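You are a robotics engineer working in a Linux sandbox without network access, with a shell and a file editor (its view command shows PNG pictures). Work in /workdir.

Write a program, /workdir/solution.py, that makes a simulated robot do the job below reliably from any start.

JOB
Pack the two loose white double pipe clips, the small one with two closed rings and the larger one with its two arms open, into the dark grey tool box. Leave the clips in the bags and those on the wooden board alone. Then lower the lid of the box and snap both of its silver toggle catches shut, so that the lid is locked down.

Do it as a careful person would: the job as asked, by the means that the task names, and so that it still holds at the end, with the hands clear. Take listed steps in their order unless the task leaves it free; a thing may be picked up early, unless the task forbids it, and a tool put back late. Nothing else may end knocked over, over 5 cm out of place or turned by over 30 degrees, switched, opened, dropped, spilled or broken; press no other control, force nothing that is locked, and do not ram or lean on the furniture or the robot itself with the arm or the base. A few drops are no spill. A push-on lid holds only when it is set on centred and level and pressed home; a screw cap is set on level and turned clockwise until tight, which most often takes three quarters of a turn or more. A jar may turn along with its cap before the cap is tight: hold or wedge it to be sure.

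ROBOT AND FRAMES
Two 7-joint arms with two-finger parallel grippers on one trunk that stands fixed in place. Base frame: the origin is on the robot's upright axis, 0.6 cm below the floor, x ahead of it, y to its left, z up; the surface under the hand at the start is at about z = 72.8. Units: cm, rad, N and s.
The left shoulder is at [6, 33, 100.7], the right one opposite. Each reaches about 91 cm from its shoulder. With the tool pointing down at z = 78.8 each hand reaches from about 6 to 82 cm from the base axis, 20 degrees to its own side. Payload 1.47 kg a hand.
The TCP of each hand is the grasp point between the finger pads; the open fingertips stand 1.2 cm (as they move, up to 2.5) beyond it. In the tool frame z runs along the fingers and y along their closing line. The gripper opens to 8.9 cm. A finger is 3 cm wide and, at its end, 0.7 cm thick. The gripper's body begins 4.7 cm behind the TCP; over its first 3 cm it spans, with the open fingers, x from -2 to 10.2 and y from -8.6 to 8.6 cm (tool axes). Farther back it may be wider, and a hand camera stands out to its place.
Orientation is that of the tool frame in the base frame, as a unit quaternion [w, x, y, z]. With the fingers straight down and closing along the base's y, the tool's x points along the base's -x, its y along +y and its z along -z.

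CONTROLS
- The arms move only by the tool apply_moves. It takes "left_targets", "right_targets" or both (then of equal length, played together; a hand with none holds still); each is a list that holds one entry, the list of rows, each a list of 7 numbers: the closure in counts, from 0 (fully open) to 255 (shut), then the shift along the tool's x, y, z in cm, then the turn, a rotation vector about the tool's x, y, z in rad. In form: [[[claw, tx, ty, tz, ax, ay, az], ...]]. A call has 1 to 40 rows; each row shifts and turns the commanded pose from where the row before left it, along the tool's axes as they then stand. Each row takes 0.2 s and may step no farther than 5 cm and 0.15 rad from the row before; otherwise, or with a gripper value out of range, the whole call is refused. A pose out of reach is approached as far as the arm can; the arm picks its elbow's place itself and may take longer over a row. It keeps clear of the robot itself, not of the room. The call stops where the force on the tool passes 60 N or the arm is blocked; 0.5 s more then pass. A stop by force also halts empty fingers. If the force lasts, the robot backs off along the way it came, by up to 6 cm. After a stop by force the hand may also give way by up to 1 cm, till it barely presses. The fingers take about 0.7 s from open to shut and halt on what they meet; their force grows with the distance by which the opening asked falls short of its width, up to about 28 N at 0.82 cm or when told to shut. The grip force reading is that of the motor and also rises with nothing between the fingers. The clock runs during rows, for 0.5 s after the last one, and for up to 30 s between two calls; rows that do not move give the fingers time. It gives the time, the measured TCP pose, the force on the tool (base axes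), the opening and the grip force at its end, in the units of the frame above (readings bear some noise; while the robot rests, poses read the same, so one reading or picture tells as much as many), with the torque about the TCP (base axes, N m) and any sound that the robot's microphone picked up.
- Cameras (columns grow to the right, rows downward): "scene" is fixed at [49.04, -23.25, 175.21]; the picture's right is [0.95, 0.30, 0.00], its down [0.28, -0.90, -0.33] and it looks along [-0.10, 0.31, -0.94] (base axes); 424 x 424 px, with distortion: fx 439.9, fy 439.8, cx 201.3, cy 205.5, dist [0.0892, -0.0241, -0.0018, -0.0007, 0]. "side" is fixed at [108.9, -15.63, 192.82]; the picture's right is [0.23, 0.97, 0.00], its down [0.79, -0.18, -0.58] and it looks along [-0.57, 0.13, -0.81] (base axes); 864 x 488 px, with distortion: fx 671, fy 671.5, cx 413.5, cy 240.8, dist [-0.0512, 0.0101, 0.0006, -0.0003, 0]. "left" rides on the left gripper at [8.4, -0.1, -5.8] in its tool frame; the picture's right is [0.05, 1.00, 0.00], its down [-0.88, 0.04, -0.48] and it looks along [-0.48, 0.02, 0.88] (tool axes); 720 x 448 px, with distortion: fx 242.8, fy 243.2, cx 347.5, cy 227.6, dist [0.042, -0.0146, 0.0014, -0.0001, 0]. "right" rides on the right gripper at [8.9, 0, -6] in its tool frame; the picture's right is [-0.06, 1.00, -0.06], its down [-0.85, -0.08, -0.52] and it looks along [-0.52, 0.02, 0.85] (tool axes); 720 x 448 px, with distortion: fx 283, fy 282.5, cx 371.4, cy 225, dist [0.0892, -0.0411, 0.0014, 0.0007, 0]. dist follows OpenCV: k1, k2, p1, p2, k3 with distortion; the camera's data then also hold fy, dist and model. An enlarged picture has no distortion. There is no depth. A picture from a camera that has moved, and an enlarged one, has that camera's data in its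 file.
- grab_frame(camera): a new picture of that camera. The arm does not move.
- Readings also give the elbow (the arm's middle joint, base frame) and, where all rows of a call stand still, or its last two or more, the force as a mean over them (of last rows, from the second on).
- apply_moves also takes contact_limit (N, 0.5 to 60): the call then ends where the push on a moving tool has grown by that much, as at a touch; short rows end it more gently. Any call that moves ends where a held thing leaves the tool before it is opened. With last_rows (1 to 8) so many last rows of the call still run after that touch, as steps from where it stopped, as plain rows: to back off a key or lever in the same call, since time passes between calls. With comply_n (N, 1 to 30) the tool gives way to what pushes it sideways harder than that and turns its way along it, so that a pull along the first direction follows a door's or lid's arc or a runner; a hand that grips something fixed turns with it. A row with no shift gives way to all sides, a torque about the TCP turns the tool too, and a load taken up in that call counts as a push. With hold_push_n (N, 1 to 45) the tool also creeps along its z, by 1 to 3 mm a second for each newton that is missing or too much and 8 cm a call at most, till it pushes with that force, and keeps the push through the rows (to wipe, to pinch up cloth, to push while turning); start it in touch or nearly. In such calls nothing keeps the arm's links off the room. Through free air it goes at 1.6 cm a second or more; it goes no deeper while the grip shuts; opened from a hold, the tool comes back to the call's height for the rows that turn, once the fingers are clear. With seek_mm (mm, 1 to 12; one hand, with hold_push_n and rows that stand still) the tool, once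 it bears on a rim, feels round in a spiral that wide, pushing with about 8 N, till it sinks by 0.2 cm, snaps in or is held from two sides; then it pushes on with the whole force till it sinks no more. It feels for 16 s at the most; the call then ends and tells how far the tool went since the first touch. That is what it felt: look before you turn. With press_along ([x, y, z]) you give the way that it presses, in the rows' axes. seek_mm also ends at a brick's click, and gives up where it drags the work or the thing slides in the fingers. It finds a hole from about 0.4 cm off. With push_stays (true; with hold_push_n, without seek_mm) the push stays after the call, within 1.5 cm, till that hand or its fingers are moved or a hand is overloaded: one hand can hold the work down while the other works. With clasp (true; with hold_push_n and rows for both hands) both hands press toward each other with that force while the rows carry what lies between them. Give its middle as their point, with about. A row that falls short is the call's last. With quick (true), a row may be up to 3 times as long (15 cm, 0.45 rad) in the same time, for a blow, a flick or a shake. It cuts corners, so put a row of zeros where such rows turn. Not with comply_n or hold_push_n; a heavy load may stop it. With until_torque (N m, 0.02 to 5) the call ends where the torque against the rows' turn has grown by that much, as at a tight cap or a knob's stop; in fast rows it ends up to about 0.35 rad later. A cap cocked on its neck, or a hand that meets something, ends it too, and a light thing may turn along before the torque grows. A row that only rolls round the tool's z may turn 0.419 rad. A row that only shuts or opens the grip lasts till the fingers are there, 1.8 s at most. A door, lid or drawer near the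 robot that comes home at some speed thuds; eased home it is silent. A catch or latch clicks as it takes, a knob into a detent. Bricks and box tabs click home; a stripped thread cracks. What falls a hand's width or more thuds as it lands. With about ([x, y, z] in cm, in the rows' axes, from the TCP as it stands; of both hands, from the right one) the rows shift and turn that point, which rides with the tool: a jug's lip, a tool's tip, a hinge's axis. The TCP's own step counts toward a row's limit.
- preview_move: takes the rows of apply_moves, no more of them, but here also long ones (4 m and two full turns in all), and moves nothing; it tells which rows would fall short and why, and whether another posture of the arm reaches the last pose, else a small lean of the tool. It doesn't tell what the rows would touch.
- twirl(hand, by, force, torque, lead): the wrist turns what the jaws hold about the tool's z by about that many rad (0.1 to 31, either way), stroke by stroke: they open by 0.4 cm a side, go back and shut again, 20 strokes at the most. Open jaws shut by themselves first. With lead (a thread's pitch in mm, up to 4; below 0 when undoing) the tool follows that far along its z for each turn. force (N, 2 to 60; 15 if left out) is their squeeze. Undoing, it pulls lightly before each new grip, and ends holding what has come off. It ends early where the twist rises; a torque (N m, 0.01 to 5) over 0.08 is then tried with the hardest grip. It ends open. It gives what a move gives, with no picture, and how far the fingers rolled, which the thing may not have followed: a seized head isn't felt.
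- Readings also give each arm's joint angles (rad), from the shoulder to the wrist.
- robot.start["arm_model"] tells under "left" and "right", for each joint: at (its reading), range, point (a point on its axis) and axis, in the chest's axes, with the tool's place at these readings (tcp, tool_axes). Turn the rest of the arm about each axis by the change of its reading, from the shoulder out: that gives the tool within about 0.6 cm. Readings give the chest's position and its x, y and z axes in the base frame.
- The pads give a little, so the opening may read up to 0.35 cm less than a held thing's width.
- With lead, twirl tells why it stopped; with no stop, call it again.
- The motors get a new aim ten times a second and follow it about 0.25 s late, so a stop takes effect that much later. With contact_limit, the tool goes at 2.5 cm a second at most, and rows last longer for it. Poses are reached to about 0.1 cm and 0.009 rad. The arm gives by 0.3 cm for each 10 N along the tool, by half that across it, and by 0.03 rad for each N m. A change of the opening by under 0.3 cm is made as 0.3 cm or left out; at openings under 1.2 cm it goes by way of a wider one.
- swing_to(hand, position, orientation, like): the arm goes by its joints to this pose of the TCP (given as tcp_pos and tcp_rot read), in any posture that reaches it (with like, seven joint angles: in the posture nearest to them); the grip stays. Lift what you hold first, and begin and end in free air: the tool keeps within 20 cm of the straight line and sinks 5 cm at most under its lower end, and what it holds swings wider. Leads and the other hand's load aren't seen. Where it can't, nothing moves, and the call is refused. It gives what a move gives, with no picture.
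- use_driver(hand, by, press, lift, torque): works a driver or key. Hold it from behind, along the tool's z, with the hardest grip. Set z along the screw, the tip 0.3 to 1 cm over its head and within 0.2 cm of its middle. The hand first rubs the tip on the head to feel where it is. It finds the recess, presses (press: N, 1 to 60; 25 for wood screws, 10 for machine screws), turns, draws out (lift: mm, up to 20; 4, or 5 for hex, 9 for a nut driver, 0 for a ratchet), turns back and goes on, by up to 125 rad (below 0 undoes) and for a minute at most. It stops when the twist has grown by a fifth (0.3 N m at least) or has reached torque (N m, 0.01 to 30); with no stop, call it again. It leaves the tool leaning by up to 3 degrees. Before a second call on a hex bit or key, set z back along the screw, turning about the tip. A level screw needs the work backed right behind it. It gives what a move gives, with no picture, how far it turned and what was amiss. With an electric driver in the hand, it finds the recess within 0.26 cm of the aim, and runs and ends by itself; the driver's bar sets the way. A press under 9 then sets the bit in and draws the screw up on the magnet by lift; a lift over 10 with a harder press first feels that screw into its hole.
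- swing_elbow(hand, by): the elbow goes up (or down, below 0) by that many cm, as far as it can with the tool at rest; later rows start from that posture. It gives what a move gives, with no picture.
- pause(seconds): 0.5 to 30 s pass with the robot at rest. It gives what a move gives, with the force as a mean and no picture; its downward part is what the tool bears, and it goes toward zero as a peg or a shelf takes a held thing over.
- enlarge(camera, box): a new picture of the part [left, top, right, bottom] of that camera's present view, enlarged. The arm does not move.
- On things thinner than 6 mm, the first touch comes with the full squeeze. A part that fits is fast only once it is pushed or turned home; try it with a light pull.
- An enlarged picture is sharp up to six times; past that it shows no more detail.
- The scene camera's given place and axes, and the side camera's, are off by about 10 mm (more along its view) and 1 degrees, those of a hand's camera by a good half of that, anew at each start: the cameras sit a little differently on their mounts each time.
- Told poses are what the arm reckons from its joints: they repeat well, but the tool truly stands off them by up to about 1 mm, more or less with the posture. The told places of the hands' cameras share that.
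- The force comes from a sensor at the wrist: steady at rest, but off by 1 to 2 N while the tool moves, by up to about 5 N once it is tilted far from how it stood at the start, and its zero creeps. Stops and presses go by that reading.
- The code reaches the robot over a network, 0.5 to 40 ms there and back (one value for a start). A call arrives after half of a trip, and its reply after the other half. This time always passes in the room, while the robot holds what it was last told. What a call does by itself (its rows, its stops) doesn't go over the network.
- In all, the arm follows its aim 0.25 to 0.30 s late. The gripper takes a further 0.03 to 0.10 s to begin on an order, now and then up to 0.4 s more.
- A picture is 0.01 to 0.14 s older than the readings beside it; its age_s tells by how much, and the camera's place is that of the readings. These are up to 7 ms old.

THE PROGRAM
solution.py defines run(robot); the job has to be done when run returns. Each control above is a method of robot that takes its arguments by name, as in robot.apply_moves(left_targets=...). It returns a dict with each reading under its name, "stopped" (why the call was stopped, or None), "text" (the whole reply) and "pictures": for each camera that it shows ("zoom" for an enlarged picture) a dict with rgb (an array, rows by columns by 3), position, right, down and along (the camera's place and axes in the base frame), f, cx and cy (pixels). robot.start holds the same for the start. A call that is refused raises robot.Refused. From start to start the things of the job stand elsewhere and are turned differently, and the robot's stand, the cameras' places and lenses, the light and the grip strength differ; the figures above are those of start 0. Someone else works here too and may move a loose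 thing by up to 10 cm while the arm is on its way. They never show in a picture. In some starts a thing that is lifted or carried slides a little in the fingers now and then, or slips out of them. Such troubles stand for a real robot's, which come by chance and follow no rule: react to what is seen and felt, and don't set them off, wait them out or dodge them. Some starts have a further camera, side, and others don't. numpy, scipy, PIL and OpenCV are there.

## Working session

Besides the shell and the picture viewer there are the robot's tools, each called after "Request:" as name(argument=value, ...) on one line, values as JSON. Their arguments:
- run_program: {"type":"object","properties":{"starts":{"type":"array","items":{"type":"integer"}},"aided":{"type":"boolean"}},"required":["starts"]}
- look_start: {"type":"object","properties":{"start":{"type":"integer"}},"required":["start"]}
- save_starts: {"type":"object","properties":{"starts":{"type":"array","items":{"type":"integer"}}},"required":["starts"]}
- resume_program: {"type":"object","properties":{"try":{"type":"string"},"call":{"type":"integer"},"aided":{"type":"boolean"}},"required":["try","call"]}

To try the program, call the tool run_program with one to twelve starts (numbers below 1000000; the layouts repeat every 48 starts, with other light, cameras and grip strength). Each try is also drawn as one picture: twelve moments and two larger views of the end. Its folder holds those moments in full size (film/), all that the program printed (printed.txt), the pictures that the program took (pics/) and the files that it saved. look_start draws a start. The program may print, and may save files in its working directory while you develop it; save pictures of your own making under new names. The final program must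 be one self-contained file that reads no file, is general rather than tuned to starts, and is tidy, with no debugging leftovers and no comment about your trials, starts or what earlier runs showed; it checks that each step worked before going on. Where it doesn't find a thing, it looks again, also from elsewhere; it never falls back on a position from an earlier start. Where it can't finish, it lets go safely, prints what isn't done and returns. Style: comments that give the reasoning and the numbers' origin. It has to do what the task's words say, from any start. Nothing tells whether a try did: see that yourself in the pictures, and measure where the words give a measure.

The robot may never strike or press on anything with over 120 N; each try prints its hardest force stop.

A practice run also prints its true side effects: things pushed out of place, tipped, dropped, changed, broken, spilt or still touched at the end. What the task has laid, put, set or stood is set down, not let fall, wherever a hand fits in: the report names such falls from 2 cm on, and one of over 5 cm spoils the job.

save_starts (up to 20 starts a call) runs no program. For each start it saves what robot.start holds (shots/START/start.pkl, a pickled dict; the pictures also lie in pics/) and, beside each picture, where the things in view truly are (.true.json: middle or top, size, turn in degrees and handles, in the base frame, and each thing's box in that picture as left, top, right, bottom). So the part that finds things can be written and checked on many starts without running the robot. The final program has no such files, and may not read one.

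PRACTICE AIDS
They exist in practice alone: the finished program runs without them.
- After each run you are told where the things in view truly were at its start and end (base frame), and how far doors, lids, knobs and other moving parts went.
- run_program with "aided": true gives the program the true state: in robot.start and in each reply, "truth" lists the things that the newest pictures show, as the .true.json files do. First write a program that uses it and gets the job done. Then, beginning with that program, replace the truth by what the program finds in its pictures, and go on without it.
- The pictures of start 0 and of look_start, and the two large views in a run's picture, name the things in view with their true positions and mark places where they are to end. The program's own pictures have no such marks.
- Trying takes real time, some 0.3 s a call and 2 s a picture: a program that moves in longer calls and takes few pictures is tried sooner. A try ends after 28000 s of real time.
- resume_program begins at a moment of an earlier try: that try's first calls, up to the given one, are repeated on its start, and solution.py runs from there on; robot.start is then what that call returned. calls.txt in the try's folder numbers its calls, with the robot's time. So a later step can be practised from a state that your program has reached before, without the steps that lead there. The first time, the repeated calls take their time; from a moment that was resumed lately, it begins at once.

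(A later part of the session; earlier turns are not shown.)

```bash
cd /workdir && cat src/50_holds.py
```

```text
# --------------------------------------------------------------------------- ways to take hold
CLUTTER_HEIGHT = 6.0    # the tallest fittings and bags on the table


def slab(top):
    """The table, or the table with what is on it, up to this height; it begins ahead of the robot's plate."""
    return block(np.zeros(3), np.eye(3), (25, 150), (-150, 150), (0, top))


def fingertips_on(point, axes, opening):
    """The pose that has the fingertips round the point, with their lowest corner at the point's level."""
    dip = 1.5 * abs(axes[2, 0]) + (opening / 2 + 0.7) * abs(axes[2, 1])
    return point + UP * dip - axes[:, 2] * fingertip(opening), axes


class Grasp:
    """A way to take a clip: across at a place along it, which needs least room, or (None) by its foot's two ends."""

    def __init__(self, clip, place, facing, roll, pitch):
        self.kind, upright, endwise = clip.kind, clip.attitude == "upright", place is None
        self.width = clip.length * (1.02 if endwise else CLIP_THICKNESS if upright else CLIP_WIDTH)
        self.opening = min(self.width + 1.8, FULL_OPENING)
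        self.cost = endwise + 4 * abs(roll) + 12 * pitch ** 2
        axes = frame(-UP, facing * (clip.across if endwise else clip.along)) @ turn((roll, 0, 0)) @ turn((0, pitch, 0))
        aside = -0.14 * clip.across * (not upright) if endwise else place / 100 * clip.along
        self.touching = fingertips_on(clip.middle + aside * clip.length, axes, self.opening)
        self.holding = fingertips_on(clip.middle + aside * clip.length + 0.25 * UP, axes, self.width)
        self.offset = self.holding[0] - clip.middle
        self.load = np.array([[*(clip.along * share * clip.length + UP - self.offset) @ axes, 2.0]
                              for share in (-0.35, 0.35)])


def grasps(clip, ground, blocks):
    """The grasps that keep off the box, best first: little lean, and room beside the neighbouring things."""
    rated = []
    places, pitches = (*CLIPS[clip.kind]["grips"], None), (0, 0.13, -0.13, 0.26, -0.26, 0.39, -0.39)
    for place, facing, pitch in itertools.product(places, (1, -1), pitches):
        for roll in (0,) if place is None else (0, 0.16, -0.16):    # with more, the upper finger passes over the clip
            grasp = Grasp(clip, place, facing, roll, pitch)
            balls = np.vstack(hand_balls(grasp.touching, grasp.opening))
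            low = balls[balls[:, 2] - balls[:, 3] < clip.middle[2] + CLUTTER_HEIGHT - 1]
            room, ground_room = gap_to_blocks(balls, blocks), (ground(low) - low[:, 3]).min()
            # Of equal grasps, take the one with the clip toward the hand's camera.
            hiding = 0.01 * grasp.offset @ grasp.holding[1][:, 0]
            if room > 0.6:
                rated.append((grasp.cost + hiding - 0.5 * min(room, 1.5) - 5 * min(ground_room, 0.6), grasp))
    return [grasp for _, grasp in sorted(rated, key=lambda pair: pair[0])]


def set_downs(grasp, box, taken, shoulder):
    """Spots on the box's floor with the pose that lays the held clip there, best first.

    Best is level, with room for the hand between the walls, clear of the spots taken, and near the arm.
    """
    blocks, rated = box.blocks(hollow=True), []
    spots = [box.at(along * (box.length / 2 - 5.5), back * (box.half_width - 6), box.floor - box.table)
             for along in np.linspace(-1, 1, 13) for back in np.linspace(-1, 1, 5)]
    # At 0.34 rad one end of the clip lands first, and its middle has about 1 cm left to settle.
    tilts = [np.zeros(3)] + [size * axis for size in (0.17, -0.17, 0.34, -0.34) for axis in (box.along, box.back)]
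    square = bearing(box.along) - bearing(grasp.holding[1][:, 0])
    for tilt, yaw in itertools.product(tilts, np.arange(12) * np.pi / 6):
        rotation = turn(tilt) @ turn(UP * (square + yaw))
        pose = rotation @ grasp.offset + UP * 3.5 * np.linalg.norm(tilt), rotation @ grasp.holding[1]
        balls = np.vstack(hand_balls(pose, grasp.opening))
        for spot in spots:
            stretch = np.linalg.norm(backed(pose, WRIST_TO_TCP)[0] + spot - shoulder)
            room = gap_to_blocks(balls + (*spot, 0), blocks) if stretch < WRIST_REACH else 0
            if room > 0.7:
                crowding = sum(max(0, 10 - np.linalg.norm(spot - other)) for other in taken)
                cost = 6 * np.linalg.norm(tilt) - min(room, 2.0) + crowding + 0.02 * stretch
                rated.append((cost, spot, shifted(pose, spot)))
    return [entry[1:] for entry in sorted(rated, key=lambda entry: entry[0])]


def lid_legs(box, stations):
    """Legs through (lid angle, pose, opening) stations, with the lid standing at each one's angle."""
    fixed = [slab(box.table + CLUTTER_HEIGHT), box.lever_block(-1), box.lever_block(1)]
    return [Leg(line(before, pose, step=2.0), opening, fixed, 0.25, [box.body_block(), *box.with_lid(angle).lid_blocks()])
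            for (_, before, _), (angle, pose, opening) in zip(stations, stations[1:])]


def arc(start, end):
    """Angles from start to end in steps of up to 4 degrees."""
    return np.linspace(start, end, int(abs(start - end) / np.radians(4)) + 2)


class LidHold:
    """A planned hold on the lid: the pose to begin from, and legs to reach in, to swing the lid and to let go."""

    def __init__(self, box, reach, swing, release, width):
        self.begin, self.opening, self.width = reach[1], reach[2], width
        self.start, self.end = box.lid, release[-1][0]
        self.reach = lid_legs(box, [reach, (*swing[0][:2], self.opening)])
        self.swing = lid_legs(box, swing)
        self.release = lid_legs(box, swing[-1:] + release)
        self.legs = self.reach + self.swing + self.release


def lid_clamp(box, side, slant, facing):
    """Clamp the lid's whole height at one end and bring it down. Pushed or held loosely, it would drag the box.

    The lower finger ends up between lid and box. It then tips into a ramp, 0.3 cm clear of the box's
    rim, and draws back so that the lid slides down it; drawn out level, it would take the box along.
    """
    out, top = np.array([side, 0.0, 0.0]), np.array([0.0, 0.0, 1.0])
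    radius = box.lid_width - 4.5    # clear of the rounded corner
    fingers = turn(top * side * slant) @ -out
    axes = frame(fingers, facing * np.cross(top, fingers))

    def pose(angle, opening, depth, ramp=0.0):
        """The lower finger bears the lid's rim, with its tip this deep inside."""
        tip, lid = turn(np.cross(out, top) * ramp), box.with_lid(angle).lid_axes
        place = (side * 0.495 * box.length, radius, 0) + tip @ (top * opening / 2 + fingers * (depth - fingertip(opening)))
        return box.hinge + lid @ place, lid @ tip @ axes

    def angle(gap):
        return gap / (radius - 2)    # the gap counts at the finger's edge nearest the hinge

    height, depth = box.lid_height, 2.5
    stop, level = angle(1.7 + (FULL_OPENING - height) / 2), angle(1.7)
    swing = [(a, pose(a, height, depth), height) for a in arc(box.lid, stop)]
    release = [(a, pose(a, opening, depth), opening)
               for a, opening in np.linspace((stop, height), (level, FULL_OPENING), 7)[1:]]
    # The finger is 1.2 cm thick, and 0.7 cm over its last 1.3 cm.
    for gap, inside, ramp in ((1.7, 2.3, 0.15), (1.7, 2.0, 0.3), (1.7, 1.5, 0.42), (1.6, 0.9, 0.45), (1.2, 0.4, 0.45),
                              (1.1, 0, 0.45), (0.95, -0.4, 0.45), (0.8, -0.8, 0.45), (0.6, -1.6, 0.45), (0.6, -5, 0.45)):
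        release.append((angle(gap), pose(angle(gap), FULL_OPENING, inside, ramp), FULL_OPENING))
    return LidHold(box, (box.lid, backed(swing[0][1], 6), FULL_OPENING), swing, release, height)


def lid_pinch(box, side, slant, facing, end):
    """Pinch the lid's thin end wall from the open side and bring the lid forward; this reaches farther than the clamp.

    The wall tapers by 0.1 rad, and the fingers have to match that, or their squeeze twists the box round.
    """
    fingers = np.array([0, -np.sin(slant), np.cos(slant)])
    axes = turn((0, -0.1 * side, 0)) @ frame(fingers, np.array([0.0, facing, 0.0]))
    place = np.array([side * 0.495 * box.length, box.lid_width - 5.0, 0]) + axes[:, 2] * (2.4 - fingertip(0))
    swing = []
    for angle in arc(box.lid, end):
        lid = box.with_lid(angle).lid_axes
        swing.append((angle, (box.hinge + lid @ place, lid @ axes), 0.6))
    release = [(end, backed(swing[-1][1], distance), 3.0) for distance in (0, 6)]
    return LidHold(box, (box.lid, backed(swing[0][1], 6), 3.0), swing, release, 0.6)


def lid_clamps(box, sides):
    return [lid_clamp(box, side, slant, facing)
            for slant in (0, 0.25, 0.5, -0.25) for side in sides for facing in (-1, 1)]


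def lid_pinches(box, side, end):
    return [lid_pinch(box, side, slant, facing, end) for slant in (0.6, 0.7, 0.8, 0.5, 0.4, 0.2, 0) for facing in (1, -1)]


def lever_sweep(box, side, lean, sway, facing):
    """The pose to begin from, and the leg in which the shut fingers take a lever's bent tab up along its arc.

    The fingers lean from upright toward the box, and sway sideways. From 0.8 rad of sway on they reach under
    the lever from its side; with less, their edge slides up along the tab.
    """
    fingers = turn(box.back * sway) @ (box.back * np.sin(lean) - UP * np.cos(lean))
    axes, sideways, poses = frame(fingers, facing * box.back), abs(sway) > 0.8, []
    for angle in arc(LEVER_OPEN + 0.35 * sideways, 0):
        outward, share = box.lever(angle + np.pi / 2), angle / LEVER_OPEN
        tab = box.pivot(side) + box.lever_length * box.lever(angle) + 0.8 * outward
        if sideways:
            tip = tab - 0.6 * box.lever(angle) + outward * (np.abs(outward @ axes) @ (1.5, 0.7, 0))
        else:
            # Past the tab by 2.2 cm at first and 0.9 cm at last; clear of it at first and short of the detent at last.
            clear = np.interp(share, [0, 0.3, 0.8, 1], [0.3, 0, -0.2, 0.5])
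            tip = tab + fingers * (0.9 + 1.3 * share) - facing * axes[:, 0] * (1.5 + clear)
        poses.append((tip - fingers * fingertip(0), axes))
    outside = shifted(poses[0], -(4 if sideways else 1.5) * box.back)
    begin = shifted(outside, 4 * UP - (0.5 if sideways else 2.5) * box.back)
    path = line(begin, outside, *poses, step=1.5)
    return begin, Leg(path, 0, [slab(box.table + 3.5)], 0.8, [box.body_block(), *box.lid_blocks()])


def lever_sweeps(box, side):
    """Best are fingers that get well under the lever; upright ones lift it by friction alone."""
    groups = (((0.7, 0.55, 0.4), (0, 0.3, 0.55)), ((0.4, 0.25, 0.55), (0.95, 1.2)), ((0.25, 0.12, 0), (0, 0.3, 0.55)))
    for group in groups:
        for lean, sway in sorted(itertools.product(*group), key=lambda pair: 0.6 * pair[1] - pair[0]):
            for signed, facing in itertools.product(sorted({sway, -sway}), (1, -1)):
                yield lever_sweep(box, side, lean, signed, facing)


def lid_presses(box, side, shoulder):
    """Ways to hold the shut lid down with the fingertips, each as the pose above it and the leg down from there.

    The best are in line with the catch: farther aside, the push on the catch spins the box about the fingers.
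    """
    spots = (0.28, 0.13), (0.28, 0.02), (0.28, -0.1), (0.2, 0.15), (0.2, -0.12), (0.1, 0.15), (0.1, -0.12), (0, -0.12)
    for (along, back), lean, veer in itertools.product(spots, (0, 0.25, 0.5), (0, 0.8, -0.8)):
        spot = box.at(side * along * box.length, back * box.length, box.height + box.lid_height)
        outward = heading(bearing(spot - shoulder) + veer)
        for roll in (0, 1.2, -1.2):
            pose = fingertips_on(spot, frame(outward * lean - UP, turn(UP * roll) @ outward), 0)
            above = shifted(pose, UP * (4 + box.lid_width * np.sin(max(box.lid, 0))))
            body, lid, *fittings = box.with_lid(0).blocks()
            yield above, Leg(line(above, pose), 0, fittings, 0.7, [body, lid])
```

```bash
cd /workdir && cat src/60_job.py
```

```text
# --------------------------------------------------------------------------- the job
EMPTY = 0.5    # shut fingers that read less hold no clip, which is over 1.2 cm thick any way round


class Job:
    def __init__(self, robot):
        self.robot = robot
        readings = dict(robot.start)
        self.arms = self.left, self.right = [Arm(robot, hand, readings) for hand in ("left", "right")]
        self.left.other, self.right.other = self.right, self.left
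        self.cameras = {arm: Camera(robot.start["pictures"][arm.hand], arm.measured) for arm in self.arms}
        self.start_height = min(arm.pose[0][2] for arm in self.arms)
        self.parked = {}        # arm -> the pose in which it was last parked
        self.box = None
        self.views = []         # the pictures taken before anything was touched, for the calibration
        self.table_felt = False
        self.overview = []      # the first wide pictures of the table
        self.lost_at = {}       # kind of clip -> where it was missed or slipped
        self.packed = {}        # kind of clip -> where it lies, in the box's axes
        self.on_lid = {}        # arm -> the hold that it has on the lid
        self.latched = set()    # sides

    # ---- getting about

    def obstacles(self):
        if self.box is None:
            return [slab(self.start_height - 8)]    # until the box is found, stay about as high as the hands began
        return [slab(self.box.table + CLUTTER_HEIGHT), *self.box.blocks()]

    def go(self, arm, pose, then=()):
        """Take the hand to the pose, if there is a way that also allows the legs after it."""
        path = arm.route(pose, self.obstacles(), then)
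        if path:
            arm.move(path)
        return bool(path)

    def nearest_arms(self, point):
        return sorted(self.arms, key=lambda arm: np.linalg.norm(arm.chain.shoulder - point))

    def park(self, arm):
        """Take the hand up and out to its own side, from where its camera watches the box."""
        if arm in self.on_lid or arm in self.parked and arm.is_at(self.parked[arm], 1.0):
            return
        foot = arm.chain.shoulder * (1, 1, 0)
        eyes = [foot + 36 * heading(angle * np.sign(foot[1])) + UP * (self.box.table + height)
                for height in (52, 62) for angle in (0.45, 0.15, 0.8)]
        if not self.aim(arm, eyes, self.box.at(0, 0, self.box.height)):
            raise Setback(f"the {arm.hand} hand found no way back")
        arm.raise_elbow(self.obstacles())
        self.parked[arm] = arm.pose

    # ---- looking

    def aim(self, arm, eyes, target):
        """Take the hand's camera to the first of the places that it can reach, turned to the target."""
        camera = self.cameras[arm]
        for eye, roll in itertools.product(eyes, (0, 0.8, -0.8, 1.6, -1.6)):
            axes = frame(target - eye, heading(bearing(eye - arm.chain.shoulder) + roll)) @ camera.sight.T
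            if self.go(arm, (eye - axes @ camera.offset, axes)):
                return True
        return False

    def picture(self, arm, target=None, radius=None):
        """The hand camera's whole view, or the part of it within the radius around the target."""
        camera = self.cameras[arm]
        corners = np.array([(0, 0), camera.size])
        if target is not None:
            p, R = arm.measured
            x, y, depth = (R.T @ (target - p) - camera.offset) @ camera.axes
            half = min(camera.f * radius / depth, camera.size[1] / 2)
            middle = np.clip(camera.centre + camera.f * np.array([x, y]) / depth, half, camera.size - half)
            corners = np.array([middle - half, middle + half])
        reply = self.robot.enlarge(camera=arm.hand, box=corners.astype(int).ravel().tolist())
        view = View(reply["pictures"]["zoom"], camera, np.vstack([*hand_balls(arm.measured, arm.opening), arm.other.balls()]))
        if not self.table_felt and len(self.views) < 12:
            self.views.append(view)
        return view

    def look_down(self, target, height, radius=None):
        """A picture from as straight above the target as an arm can manage, or None."""
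        for arm in self.nearest_arms(target):
            self.park(arm.other)
            homeward = unit((arm.chain.shoulder - target) * (1, 1, 0))
            eyes = [target + UP * (height + higher) + homeward * nearer for nearer in (0, 6, 14) for higher in (0, 8, 20)]
            if self.aim(arm, eyes, target):
                return self.picture(arm, target if radius else None, radius)
        return None

    def survey(self):
        """Picture the table from several places; from these learn the cameras' errors, the table and the box."""
        for arm in self.arms:
            self.picture(arm)
            arm.raise_elbow(self.obstacles())
        # (hand, camera's place, where it looks): the tours cover what the two arms can reach.
        tours = ([(self.left, (45, 38), (55, 22)), (self.right, (48, -3), (55, 5)),
                  (self.right, (45, -38), (55, -18)), (self.left, (52, 12), (54, 8))],
                 [(self.left, (60, 45), (60, 35)), (self.right, (62, -15), (60, -5)),
                  (self.right, (35, -30), (55, -10)), (self.left, (35, 20), (55, 15))])
        for tour in tours:
            for arm, eye, target in tour:
                if self.aim(arm, [np.r_[eye, self.start_height + 8]], np.r_[target, self.start_height - 45]):
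                    self.picture(arm)
            table = calibrate(self.views)
            box, support = find_open_box(self.views, table) if table else (None, 0)
            if support > (BOX_LIKELY if tour is tours[-1] else BOX_CERTAIN):
                self.box, self.overview = box, list(self.views)
                return
        raise Setback("the tool box was not found")

    def learn_table(self, height):
        """A fingertip has felt the table: redo the calibration and the box with that height."""
        self.table_felt = True
        calibrate(self.views, height)
        box, support = fit_box(Box(self.box.values, height), self.views, (1, 1, 0.05, 1, 1, 0.05), (1.0, 0.6, 0.6))
        self.box = box if support > BOX_LIKELY else Box(self.box.values, height)

    def inspect_box(self):
        """Find the box and its lid's angle anew with both cameras; if need be, from further places too."""
        views, free = [], [arm for arm in self.arms if arm not in self.on_lid]
        for ahead, aside, height in ((12, 24, 54), (22, 30, 48), (0, 22, 62)):
            for arm in free:
                eye = self.box.at(0, -ahead, height) + (0, aside * np.sign(arm.chain.shoulder[1]), 0)
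                home = np.r_[40, arm.chain.shoulder[1], eye[2]]
                eyes = [eye + (home - eye) * share for share in (0, 0.3, 0.6, 1)]
                if not self.aim(arm, eyes[:2], self.box.at(0, 0, self.box.height)):
                    self.park(arm.other)
                    self.aim(arm, eyes, self.box.at(0, 0, self.box.height))
                if arm.opening < EMPTY:
                    arm.grip(FULL_OPENING)    # shut fingers hide more of the view
            views += [self.picture(arm) for arm in self.arms]
            box, support = refit_box(self.box, views, search=True)
            if support > BOX_LIKELY:
                self.box = box
                return
        raise Setback("the tool box was lost from sight")

    def box_has_stayed(self):
        """Check the box's place from where the hands are."""
        before = self.box
        box, support = refit_box(before, [self.picture(arm) for arm in self.arms], search=False)
        if support < BOX_LIKELY or np.abs(box.edges() - before.edges()).max() > 0.6:
            self.inspect_box()
        return self.box is before

    def wide_views(self, kind):
        """Sets of pictures in which to seek a clip: where it was last known first, then the table part by part."""
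        parts = [(52, -28), (52, 0), self.box.foot[:2], (45, -48), (66, -30), (52, 28), (52, 52)]
        if kind in self.lost_at:
            parts.insert(0, self.lost_at[kind][:2])
        else:
            yield self.overview
        for part in parts:
            view = self.look_down(np.r_[part, self.box.table], 46)
            if view:
                yield [view]

    def find_clip(self, kind):
        """Check the likely places in the wide pictures from close by. Returns the clip and the close picture."""
        box, checked, best = self.box, self.packed_spots(), None
        for number, views in enumerate(self.wide_views(kind)):
            # A standing clip looks like any short bar, so it is only considered once no lying one has turned up.
            attitudes = ATTITUDES[:2] if number < 2 else ATTITUDES
            hints = [hint for view in views
                     for hint in match_clips(view, kind, np.r_[view.eye[:2], box.table], 36, False, attitudes)]
            hints = [hint for hint in best_apart(hints)
                     if hint.score > 0.62 and all(np.linalg.norm(hint.middle - place) > 3 for place in checked)]
            for hint in hints[:2]:
                place = np.r_[hint.middle[:2], box.floor if box.covers(hint.middle) else box.table]
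                view = self.look_down(place, 28, 11)
                checked.append(hint.middle)
                if view:
                    clip = match_clips(view, kind, place, 8, True, attitudes)[0]
                    if clip.score > 0.72:    # other things reach 0.65, a clip on open ground 0.85
                        return clip, view
                    if clip.score > (best[0].score if best else 0.65):
                        best = clip, view
        if best is None:
            raise Setback(f"the {kind} clip was not found")
        return best

    # ---- the clips

    def packed_spots(self):
        return [self.box.at(*spot) for spot in self.packed.values()]

    def set_down_plans(self, arm, grasp):
        """(spot, pose above the rim, leg down from there) for each way to lay the clip in the box."""
        box = self.box
        for spot, pose in set_downs(grasp, box, self.packed_spots(), arm.chain.shoulder)[:400]:
            above = shifted(pose, UP * (box.height + 4))
            leg = Leg(line(above, pose, step=3.0), grasp.opening, box.blocks(hollow=True), 0.6)
            if arm.chain.elbow_up(pose) is not None and arm.can_do(above, [leg]):
                yield spot, above, leg

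    def approach_clip(self, clip, view):
        """Choose a hand and a grasp that also serve for the box, and hold the fingers above the clip."""
        blocks = self.box.blocks(hollow=True)
        options = grasps(clip, free_ground(view, clip), blocks)
        for arm in self.nearest_arms(clip.middle):
            self.park(arm.other)
            tried = 0
            for grasp in options:
                above = shifted(grasp.touching, UP * (self.box.height + 4))
                leg = Leg(line(above, grasp.touching, step=3.0), grasp.opening, blocks, 0.5)
                if tried < 8 and arm.can_do(above, [leg]):
                    tried += 1
                    if any(self.set_down_plans(arm, grasp)) and self.go(arm, above, [leg]):
                        return arm, grasp
        raise Setback(f"the {clip.kind} clip is out of reach")

    def pick(self, clip, view):
        """Take the clip and lift it above the box's rim. Returns the arm that has it."""
        kind = clip.kind
        arm, grasp = self.approach_clip(clip, view)
        above, self.lost_at[kind] = arm.pose, clip.middle
        try:
            # A last look, from as low as the fingers leave the clip in sight: it may have been moved meanwhile.
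            arm.move(line(above, shifted(grasp.touching, UP * 9)))
            again = match_clips(self.picture(arm, clip.middle, 8), kind, clip.middle, 2, True, [clip.attitude])[0]
            moved = np.linalg.norm(again.middle - clip.middle) > 0.9 or abs(again.along @ clip.across) > 0.2
            if again.score < 0.5 or moved:
                raise Setback(f"the {kind} clip is no longer where it was")
            arm.grip(grasp.opening)
            higher = arm.feel(grasp.touching, -UP, 6.5, 1.0)
            if higher is None or higher > 1.0:
                raise Setback(f"the fingers did not come down on the table beside the {kind} clip")
            arm.move(line(arm.pose, shifted(grasp.holding, UP * higher)))
            if not -1.0 < arm.grip(0) - grasp.width < 0.6:
                raise Setback(f"the {kind} clip was not gripped")
        except Setback:
            arm.grip(grasp.opening)
            arm.move(line(arm.pose, above))
            raise
        arm.grasp = grasp
        if not self.table_felt:
            self.learn_table(clip.middle[2] + higher)
        arm.move(line(arm.pose, above, step=2.5))
        return arm

    def lay_down(self, arm, pose):
        """From above the pose, lower the held clip until it touches, let go of it and come back up."""
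        above = arm.pose
        higher = arm.feel(pose, -UP, 6.5, 1.5)
        if arm.opening < EMPTY or higher is None or higher > 2.5:    # a clip that has slid lands a little early
            arm.move(line(arm.pose, above))
            raise Setback("the clip did not come down where it should")
        arm.move(line(arm.pose, shifted(arm.pose, UP * 0.1)))
        arm.grip(arm.grasp.opening - 0.4)
        arm.grasp = None
        clear = shifted(arm.pose, UP * 2)
        arm.move(line(arm.pose, clear, step=0.7) + line(clear, above))
        arm.grip(FULL_OPENING)

    def carry_to_box(self, arm):
        """Bring the held clip above a spot of the box's floor. Returns the spot and the pose that lays it there."""
        for _ in range(3):
            plans = self.set_down_plans(arm, arm.grasp)
            plan = next(((spot, leg.path[-1]) for spot, above, leg in plans if self.go(arm, above, [leg])), None)
            if plan and self.box_has_stayed():
                return plan
            if plan is None:
                self.inspect_box()
        raise Setback("the box is out of reach")

    def pack(self, kind):
        arm = next((arm for arm in self.arms if arm.grasp), None)
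        if arm:
            self.inspect_box()    # the last attempt failed with the clip still in hand
        else:
            clip, view = self.find_clip(kind)
            if not self.box.covers(clip.middle):
                arm = self.pick(clip, view)
        if arm:
            spot, pose = self.carry_to_box(arm)
            self.lost_at[kind] = spot
            self.lay_down(arm, pose)
            clip = match_clips(self.picture(arm, spot, 9), kind, spot, 4, True, ATTITUDES)[0]
            if clip.score < 0.5 or not self.box.covers(clip.middle):
                raise Setback(f"the {kind} clip is not seen in the box")
        self.packed[kind] = (clip.middle - self.box.foot) @ self.box.axes

    # ---- the lid

    def lid_plans(self):
        """Ways to begin lowering the lid: an arm, its holds, and the end at which the other hand takes over, if so.

        Where the open lid's end is too far off to clamp, one hand brings it forward and keeps hold of it until the
        other has it: let go half way, the lid falls.
        """
        def possible(arm, holds):
            return [hold for hold in holds if arm.can_do(hold.begin, hold.legs)]

        box, arms = self.box, self.nearest_arms(self.box.foot)[::-1]    # the farther arm has more room for its wrist
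        for arm in arms:
            yield arm, possible(arm, lid_clamps(box, (-1, 1))), None
        for angle, arm in itertools.product((0.95, 1.15, 1.35, 0.8, 1.5), arms):
            own_end = np.sign(arm.chain.shoulder[1] * box.lid_axes[1, 0])
            clamps = possible(arm, lid_clamps(box.with_lid(angle), [own_end]))
            for pinch in possible(arm.other, lid_pinches(box, -own_end, angle)) if clamps else []:
                taken = arm.other.swept(pinch.begin, pinch.reach + pinch.swing, only_last=True)
                if any(arm.can_do(clamp.begin, clamp.reach, taken) for clamp in clamps):
                    yield arm.other, [pinch], own_end

    def approach_lid(self, arm, holds):
        """Go to the beginning of the first of the holds that the arm can get to, and return that, or None."""
        if holds:
            self.park(arm.other)
        return next((hold for hold in holds if self.go(arm, hold.begin, hold.legs)), None)

    def take_lid(self, arm, hold):
        arm.grip(hold.opening)
        try:
            arm.move(poses_of(hold.reach), contact_limit=8)
            if abs(arm.grip(0) - hold.width) > min(0.9, 0.8 * hold.width):
                raise Setback("the lid was not gripped")
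        except Setback:
            arm.grip(hold.opening)
            arm.move(line(arm.pose, hold.begin, step=1.5))
            raise
        self.on_lid[arm] = hold

    def swing_lid(self, arm):
        hold = self.on_lid[arm]
        arm.move(poses_of(hold.swing), contact_limit=30)
        self.box = self.box.with_lid(hold.end)

    def leave_lid(self, arm):
        legs = self.on_lid.pop(arm).release
        arm.grip(legs[0].opening)
        if arm.follow(poses_of(legs), [leg.opening for leg in legs for _ in leg.path], contact_limit=20):
            arm.move(line(arm.pose, backed(arm.pose, 6), step=1.0))

    def put_lid_back(self, arm):
        """Give up a hold on the lid where it was taken, so that the lid neither falls nor catches the fingers."""
        hold = self.on_lid.pop(arm)
        path = poses_of(hold.reach)[-1:] + poses_of(hold.swing)
        nearest = np.argmin([np.linalg.norm(p - arm.pose[0]) for p, _ in path])
        arm.follow(line(arm.pose, *path[nearest::-1]), contact_limit=30)
        self.box = self.box.with_lid(hold.start)
        arm.grip(hold.opening)
        arm.follow(line(arm.pose, backed(arm.pose, 7), step=1.0))

    def lower_lid(self):
        self.inspect_box()
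        if self.box.lid < LID_DOWN:
            return
        for arm, holds, other_end in self.lid_plans():
            hold = self.approach_lid(arm, holds)
            if hold:
                break
        else:
            raise Setback("the lid is out of reach")
        if not self.box_has_stayed():
            raise Setback("the box was moved")
        self.take_lid(arm, hold)
        self.swing_lid(arm)
        if other_end:
            self.inspect_box()    # a pull at one end may have turned the box
            arm = arm.other
            hold = self.approach_lid(arm, lid_clamps(self.box, [other_end]))
            if hold is None:
                raise Setback("the second hand found no way to the lid")
            self.take_lid(arm, hold)
            self.leave_lid(arm.other)
            self.park(arm.other)
            self.swing_lid(arm)
        self.leave_lid(arm)

    # ---- the catches

    def approach_catch(self, side):
        """Bring one hand before the catch and the other above the lid. Returns the first, its leg, and the other's aim."""
        box, tried = self.box, []
        for (begin, sweep), arm in itertools.product(lever_sweeps(box, side), self.nearest_arms(box.pivot(side))):
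            if tried.count(arm) < 16 and arm.can_do(begin, [sweep]):
                tried.append(arm)
                holder, taken = arm.other, arm.swept(begin, [sweep])
                presses = (press for press in lid_presses(box, side, holder.chain.shoulder)
                           if holder.can_do(press[0], press[1:], taken))
                presses = list(itertools.islice(presses, 4))
                if presses:
                    self.park(holder)
                    for hand in self.arms:
                        if hand.asked > 0:
                            hand.grip(0)
                    if self.go(arm, begin, [sweep]):
                        for above, down in presses:
                            if self.go(holder, above, [down]) and arm.accepts(sweep.path):
                                return arm, sweep, down.path[-1]
        raise Setback("a catch is out of reach")

    def snap(self, side):
        """Hold the lid down, lift the catch's lever and push it on, a little at a time, until it clicks."""
        self.inspect_box()
        if self.box.lid > LID_DOWN:
            raise Setback("the lid has not come down")
        arm, sweep, on_lid = self.approach_catch(side)
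        holder, above, back = arm.other, arm.other.pose, self.box.back
        try:
            higher = holder.feel(on_lid, -UP, 99, 1.0, 8)
            if higher is None or higher > 0.8:
                raise Setback("the lid does not sit on the box")
            self.box = self.box.with_lid(0)
            holder.bear_down(45)
            arm.heard = ""
            arm.follow(sweep.path, contact_limit=20)
            # Arm and holder give by some mm for each step, so the push ends by its force or by the true travel.
            for _ in range(30):
                off = arm.measured[0] - sweep.path[-1][0]
                if "click" in arm.heard or not -1.5 < off @ back < 2.5 or -arm.force @ back > 48:
                    break
                arm.follow(line(arm.pose, shifted(arm.pose, 0.25 * back - 0.5 * (off - off @ back * back))))
            if "click" in arm.heard:
                self.latched.add(side)
            arm.ease_off(shifted(sweep.path[-1], -3.5 * back))
        finally:
            holder.ease_off(above)
        if side not in self.latched:
            raise Setback("a catch did not click")

    # ---- the whole

    def regroup(self):
        """After a setback, leave the lid and open the hands that have no clip."""
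        for arm in reversed(list(self.on_lid)):
            self.put_lid_back(arm)
        for arm in self.arms:
            if arm.grasp and arm.grip(0) < EMPTY:
                print(f"The {arm.grasp.kind} clip has slipped from the fingers.")
                self.lost_at[arm.grasp.kind], arm.grasp = arm.pose[0], None
            if not arm.grasp and arm.asked < FULL_OPENING:
                self.park(arm)
                arm.grip(FULL_OPENING)

    def give_up(self):
        """Lay a clip that is still in hand back where it was taken, and get the hands clear."""
        self.regroup()
        for arm in self.arms:
            if arm.grasp and self.go(arm, shifted(arm.grasp.holding, UP * (self.box.height + 4))):
                self.lay_down(arm, arm.grasp.holding)
        self.clear_hands()

    def clear_hands(self):
        for arm in sorted(self.arms, key=lambda arm: -arm.pose[0][2]):
            self.park(arm)

    def attempt(self, tries, step, *arguments):
        """Do the step, beginning it anew after a setback. Returns whether it worked."""
        for number in range(tries):
            try:
                if number:
                    self.regroup()
                step(*arguments)
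                return True
            except (Setback, self.robot.Refused) as trouble:
                print(f"Setback: {trouble}.")
        return False


def run(robot):
    job = Job(robot)
    steps = [("find the tool box", 2, job.survey),
             ("pack the small clip", 7, job.pack, "small"),
             ("pack the large clip", 7, job.pack, "large"),
             ("lower the lid", 4, job.lower_lid),
             ("snap the first catch shut", 4, job.snap, 1),
             ("snap the second catch shut", 4, job.snap, -1),
             ("take the hands away", 2, job.clear_hands)]
    while steps and job.attempt(*steps[0][1:]):
        steps.pop(0)
    if steps:
        if job.box:
            job.attempt(2, job.give_up)
        print("Not done: " + "; ".join(step[0] for step in steps) + ".")
    else:
        print("Both clips are in the box, the lid is down and both catches have clicked shut.")
```

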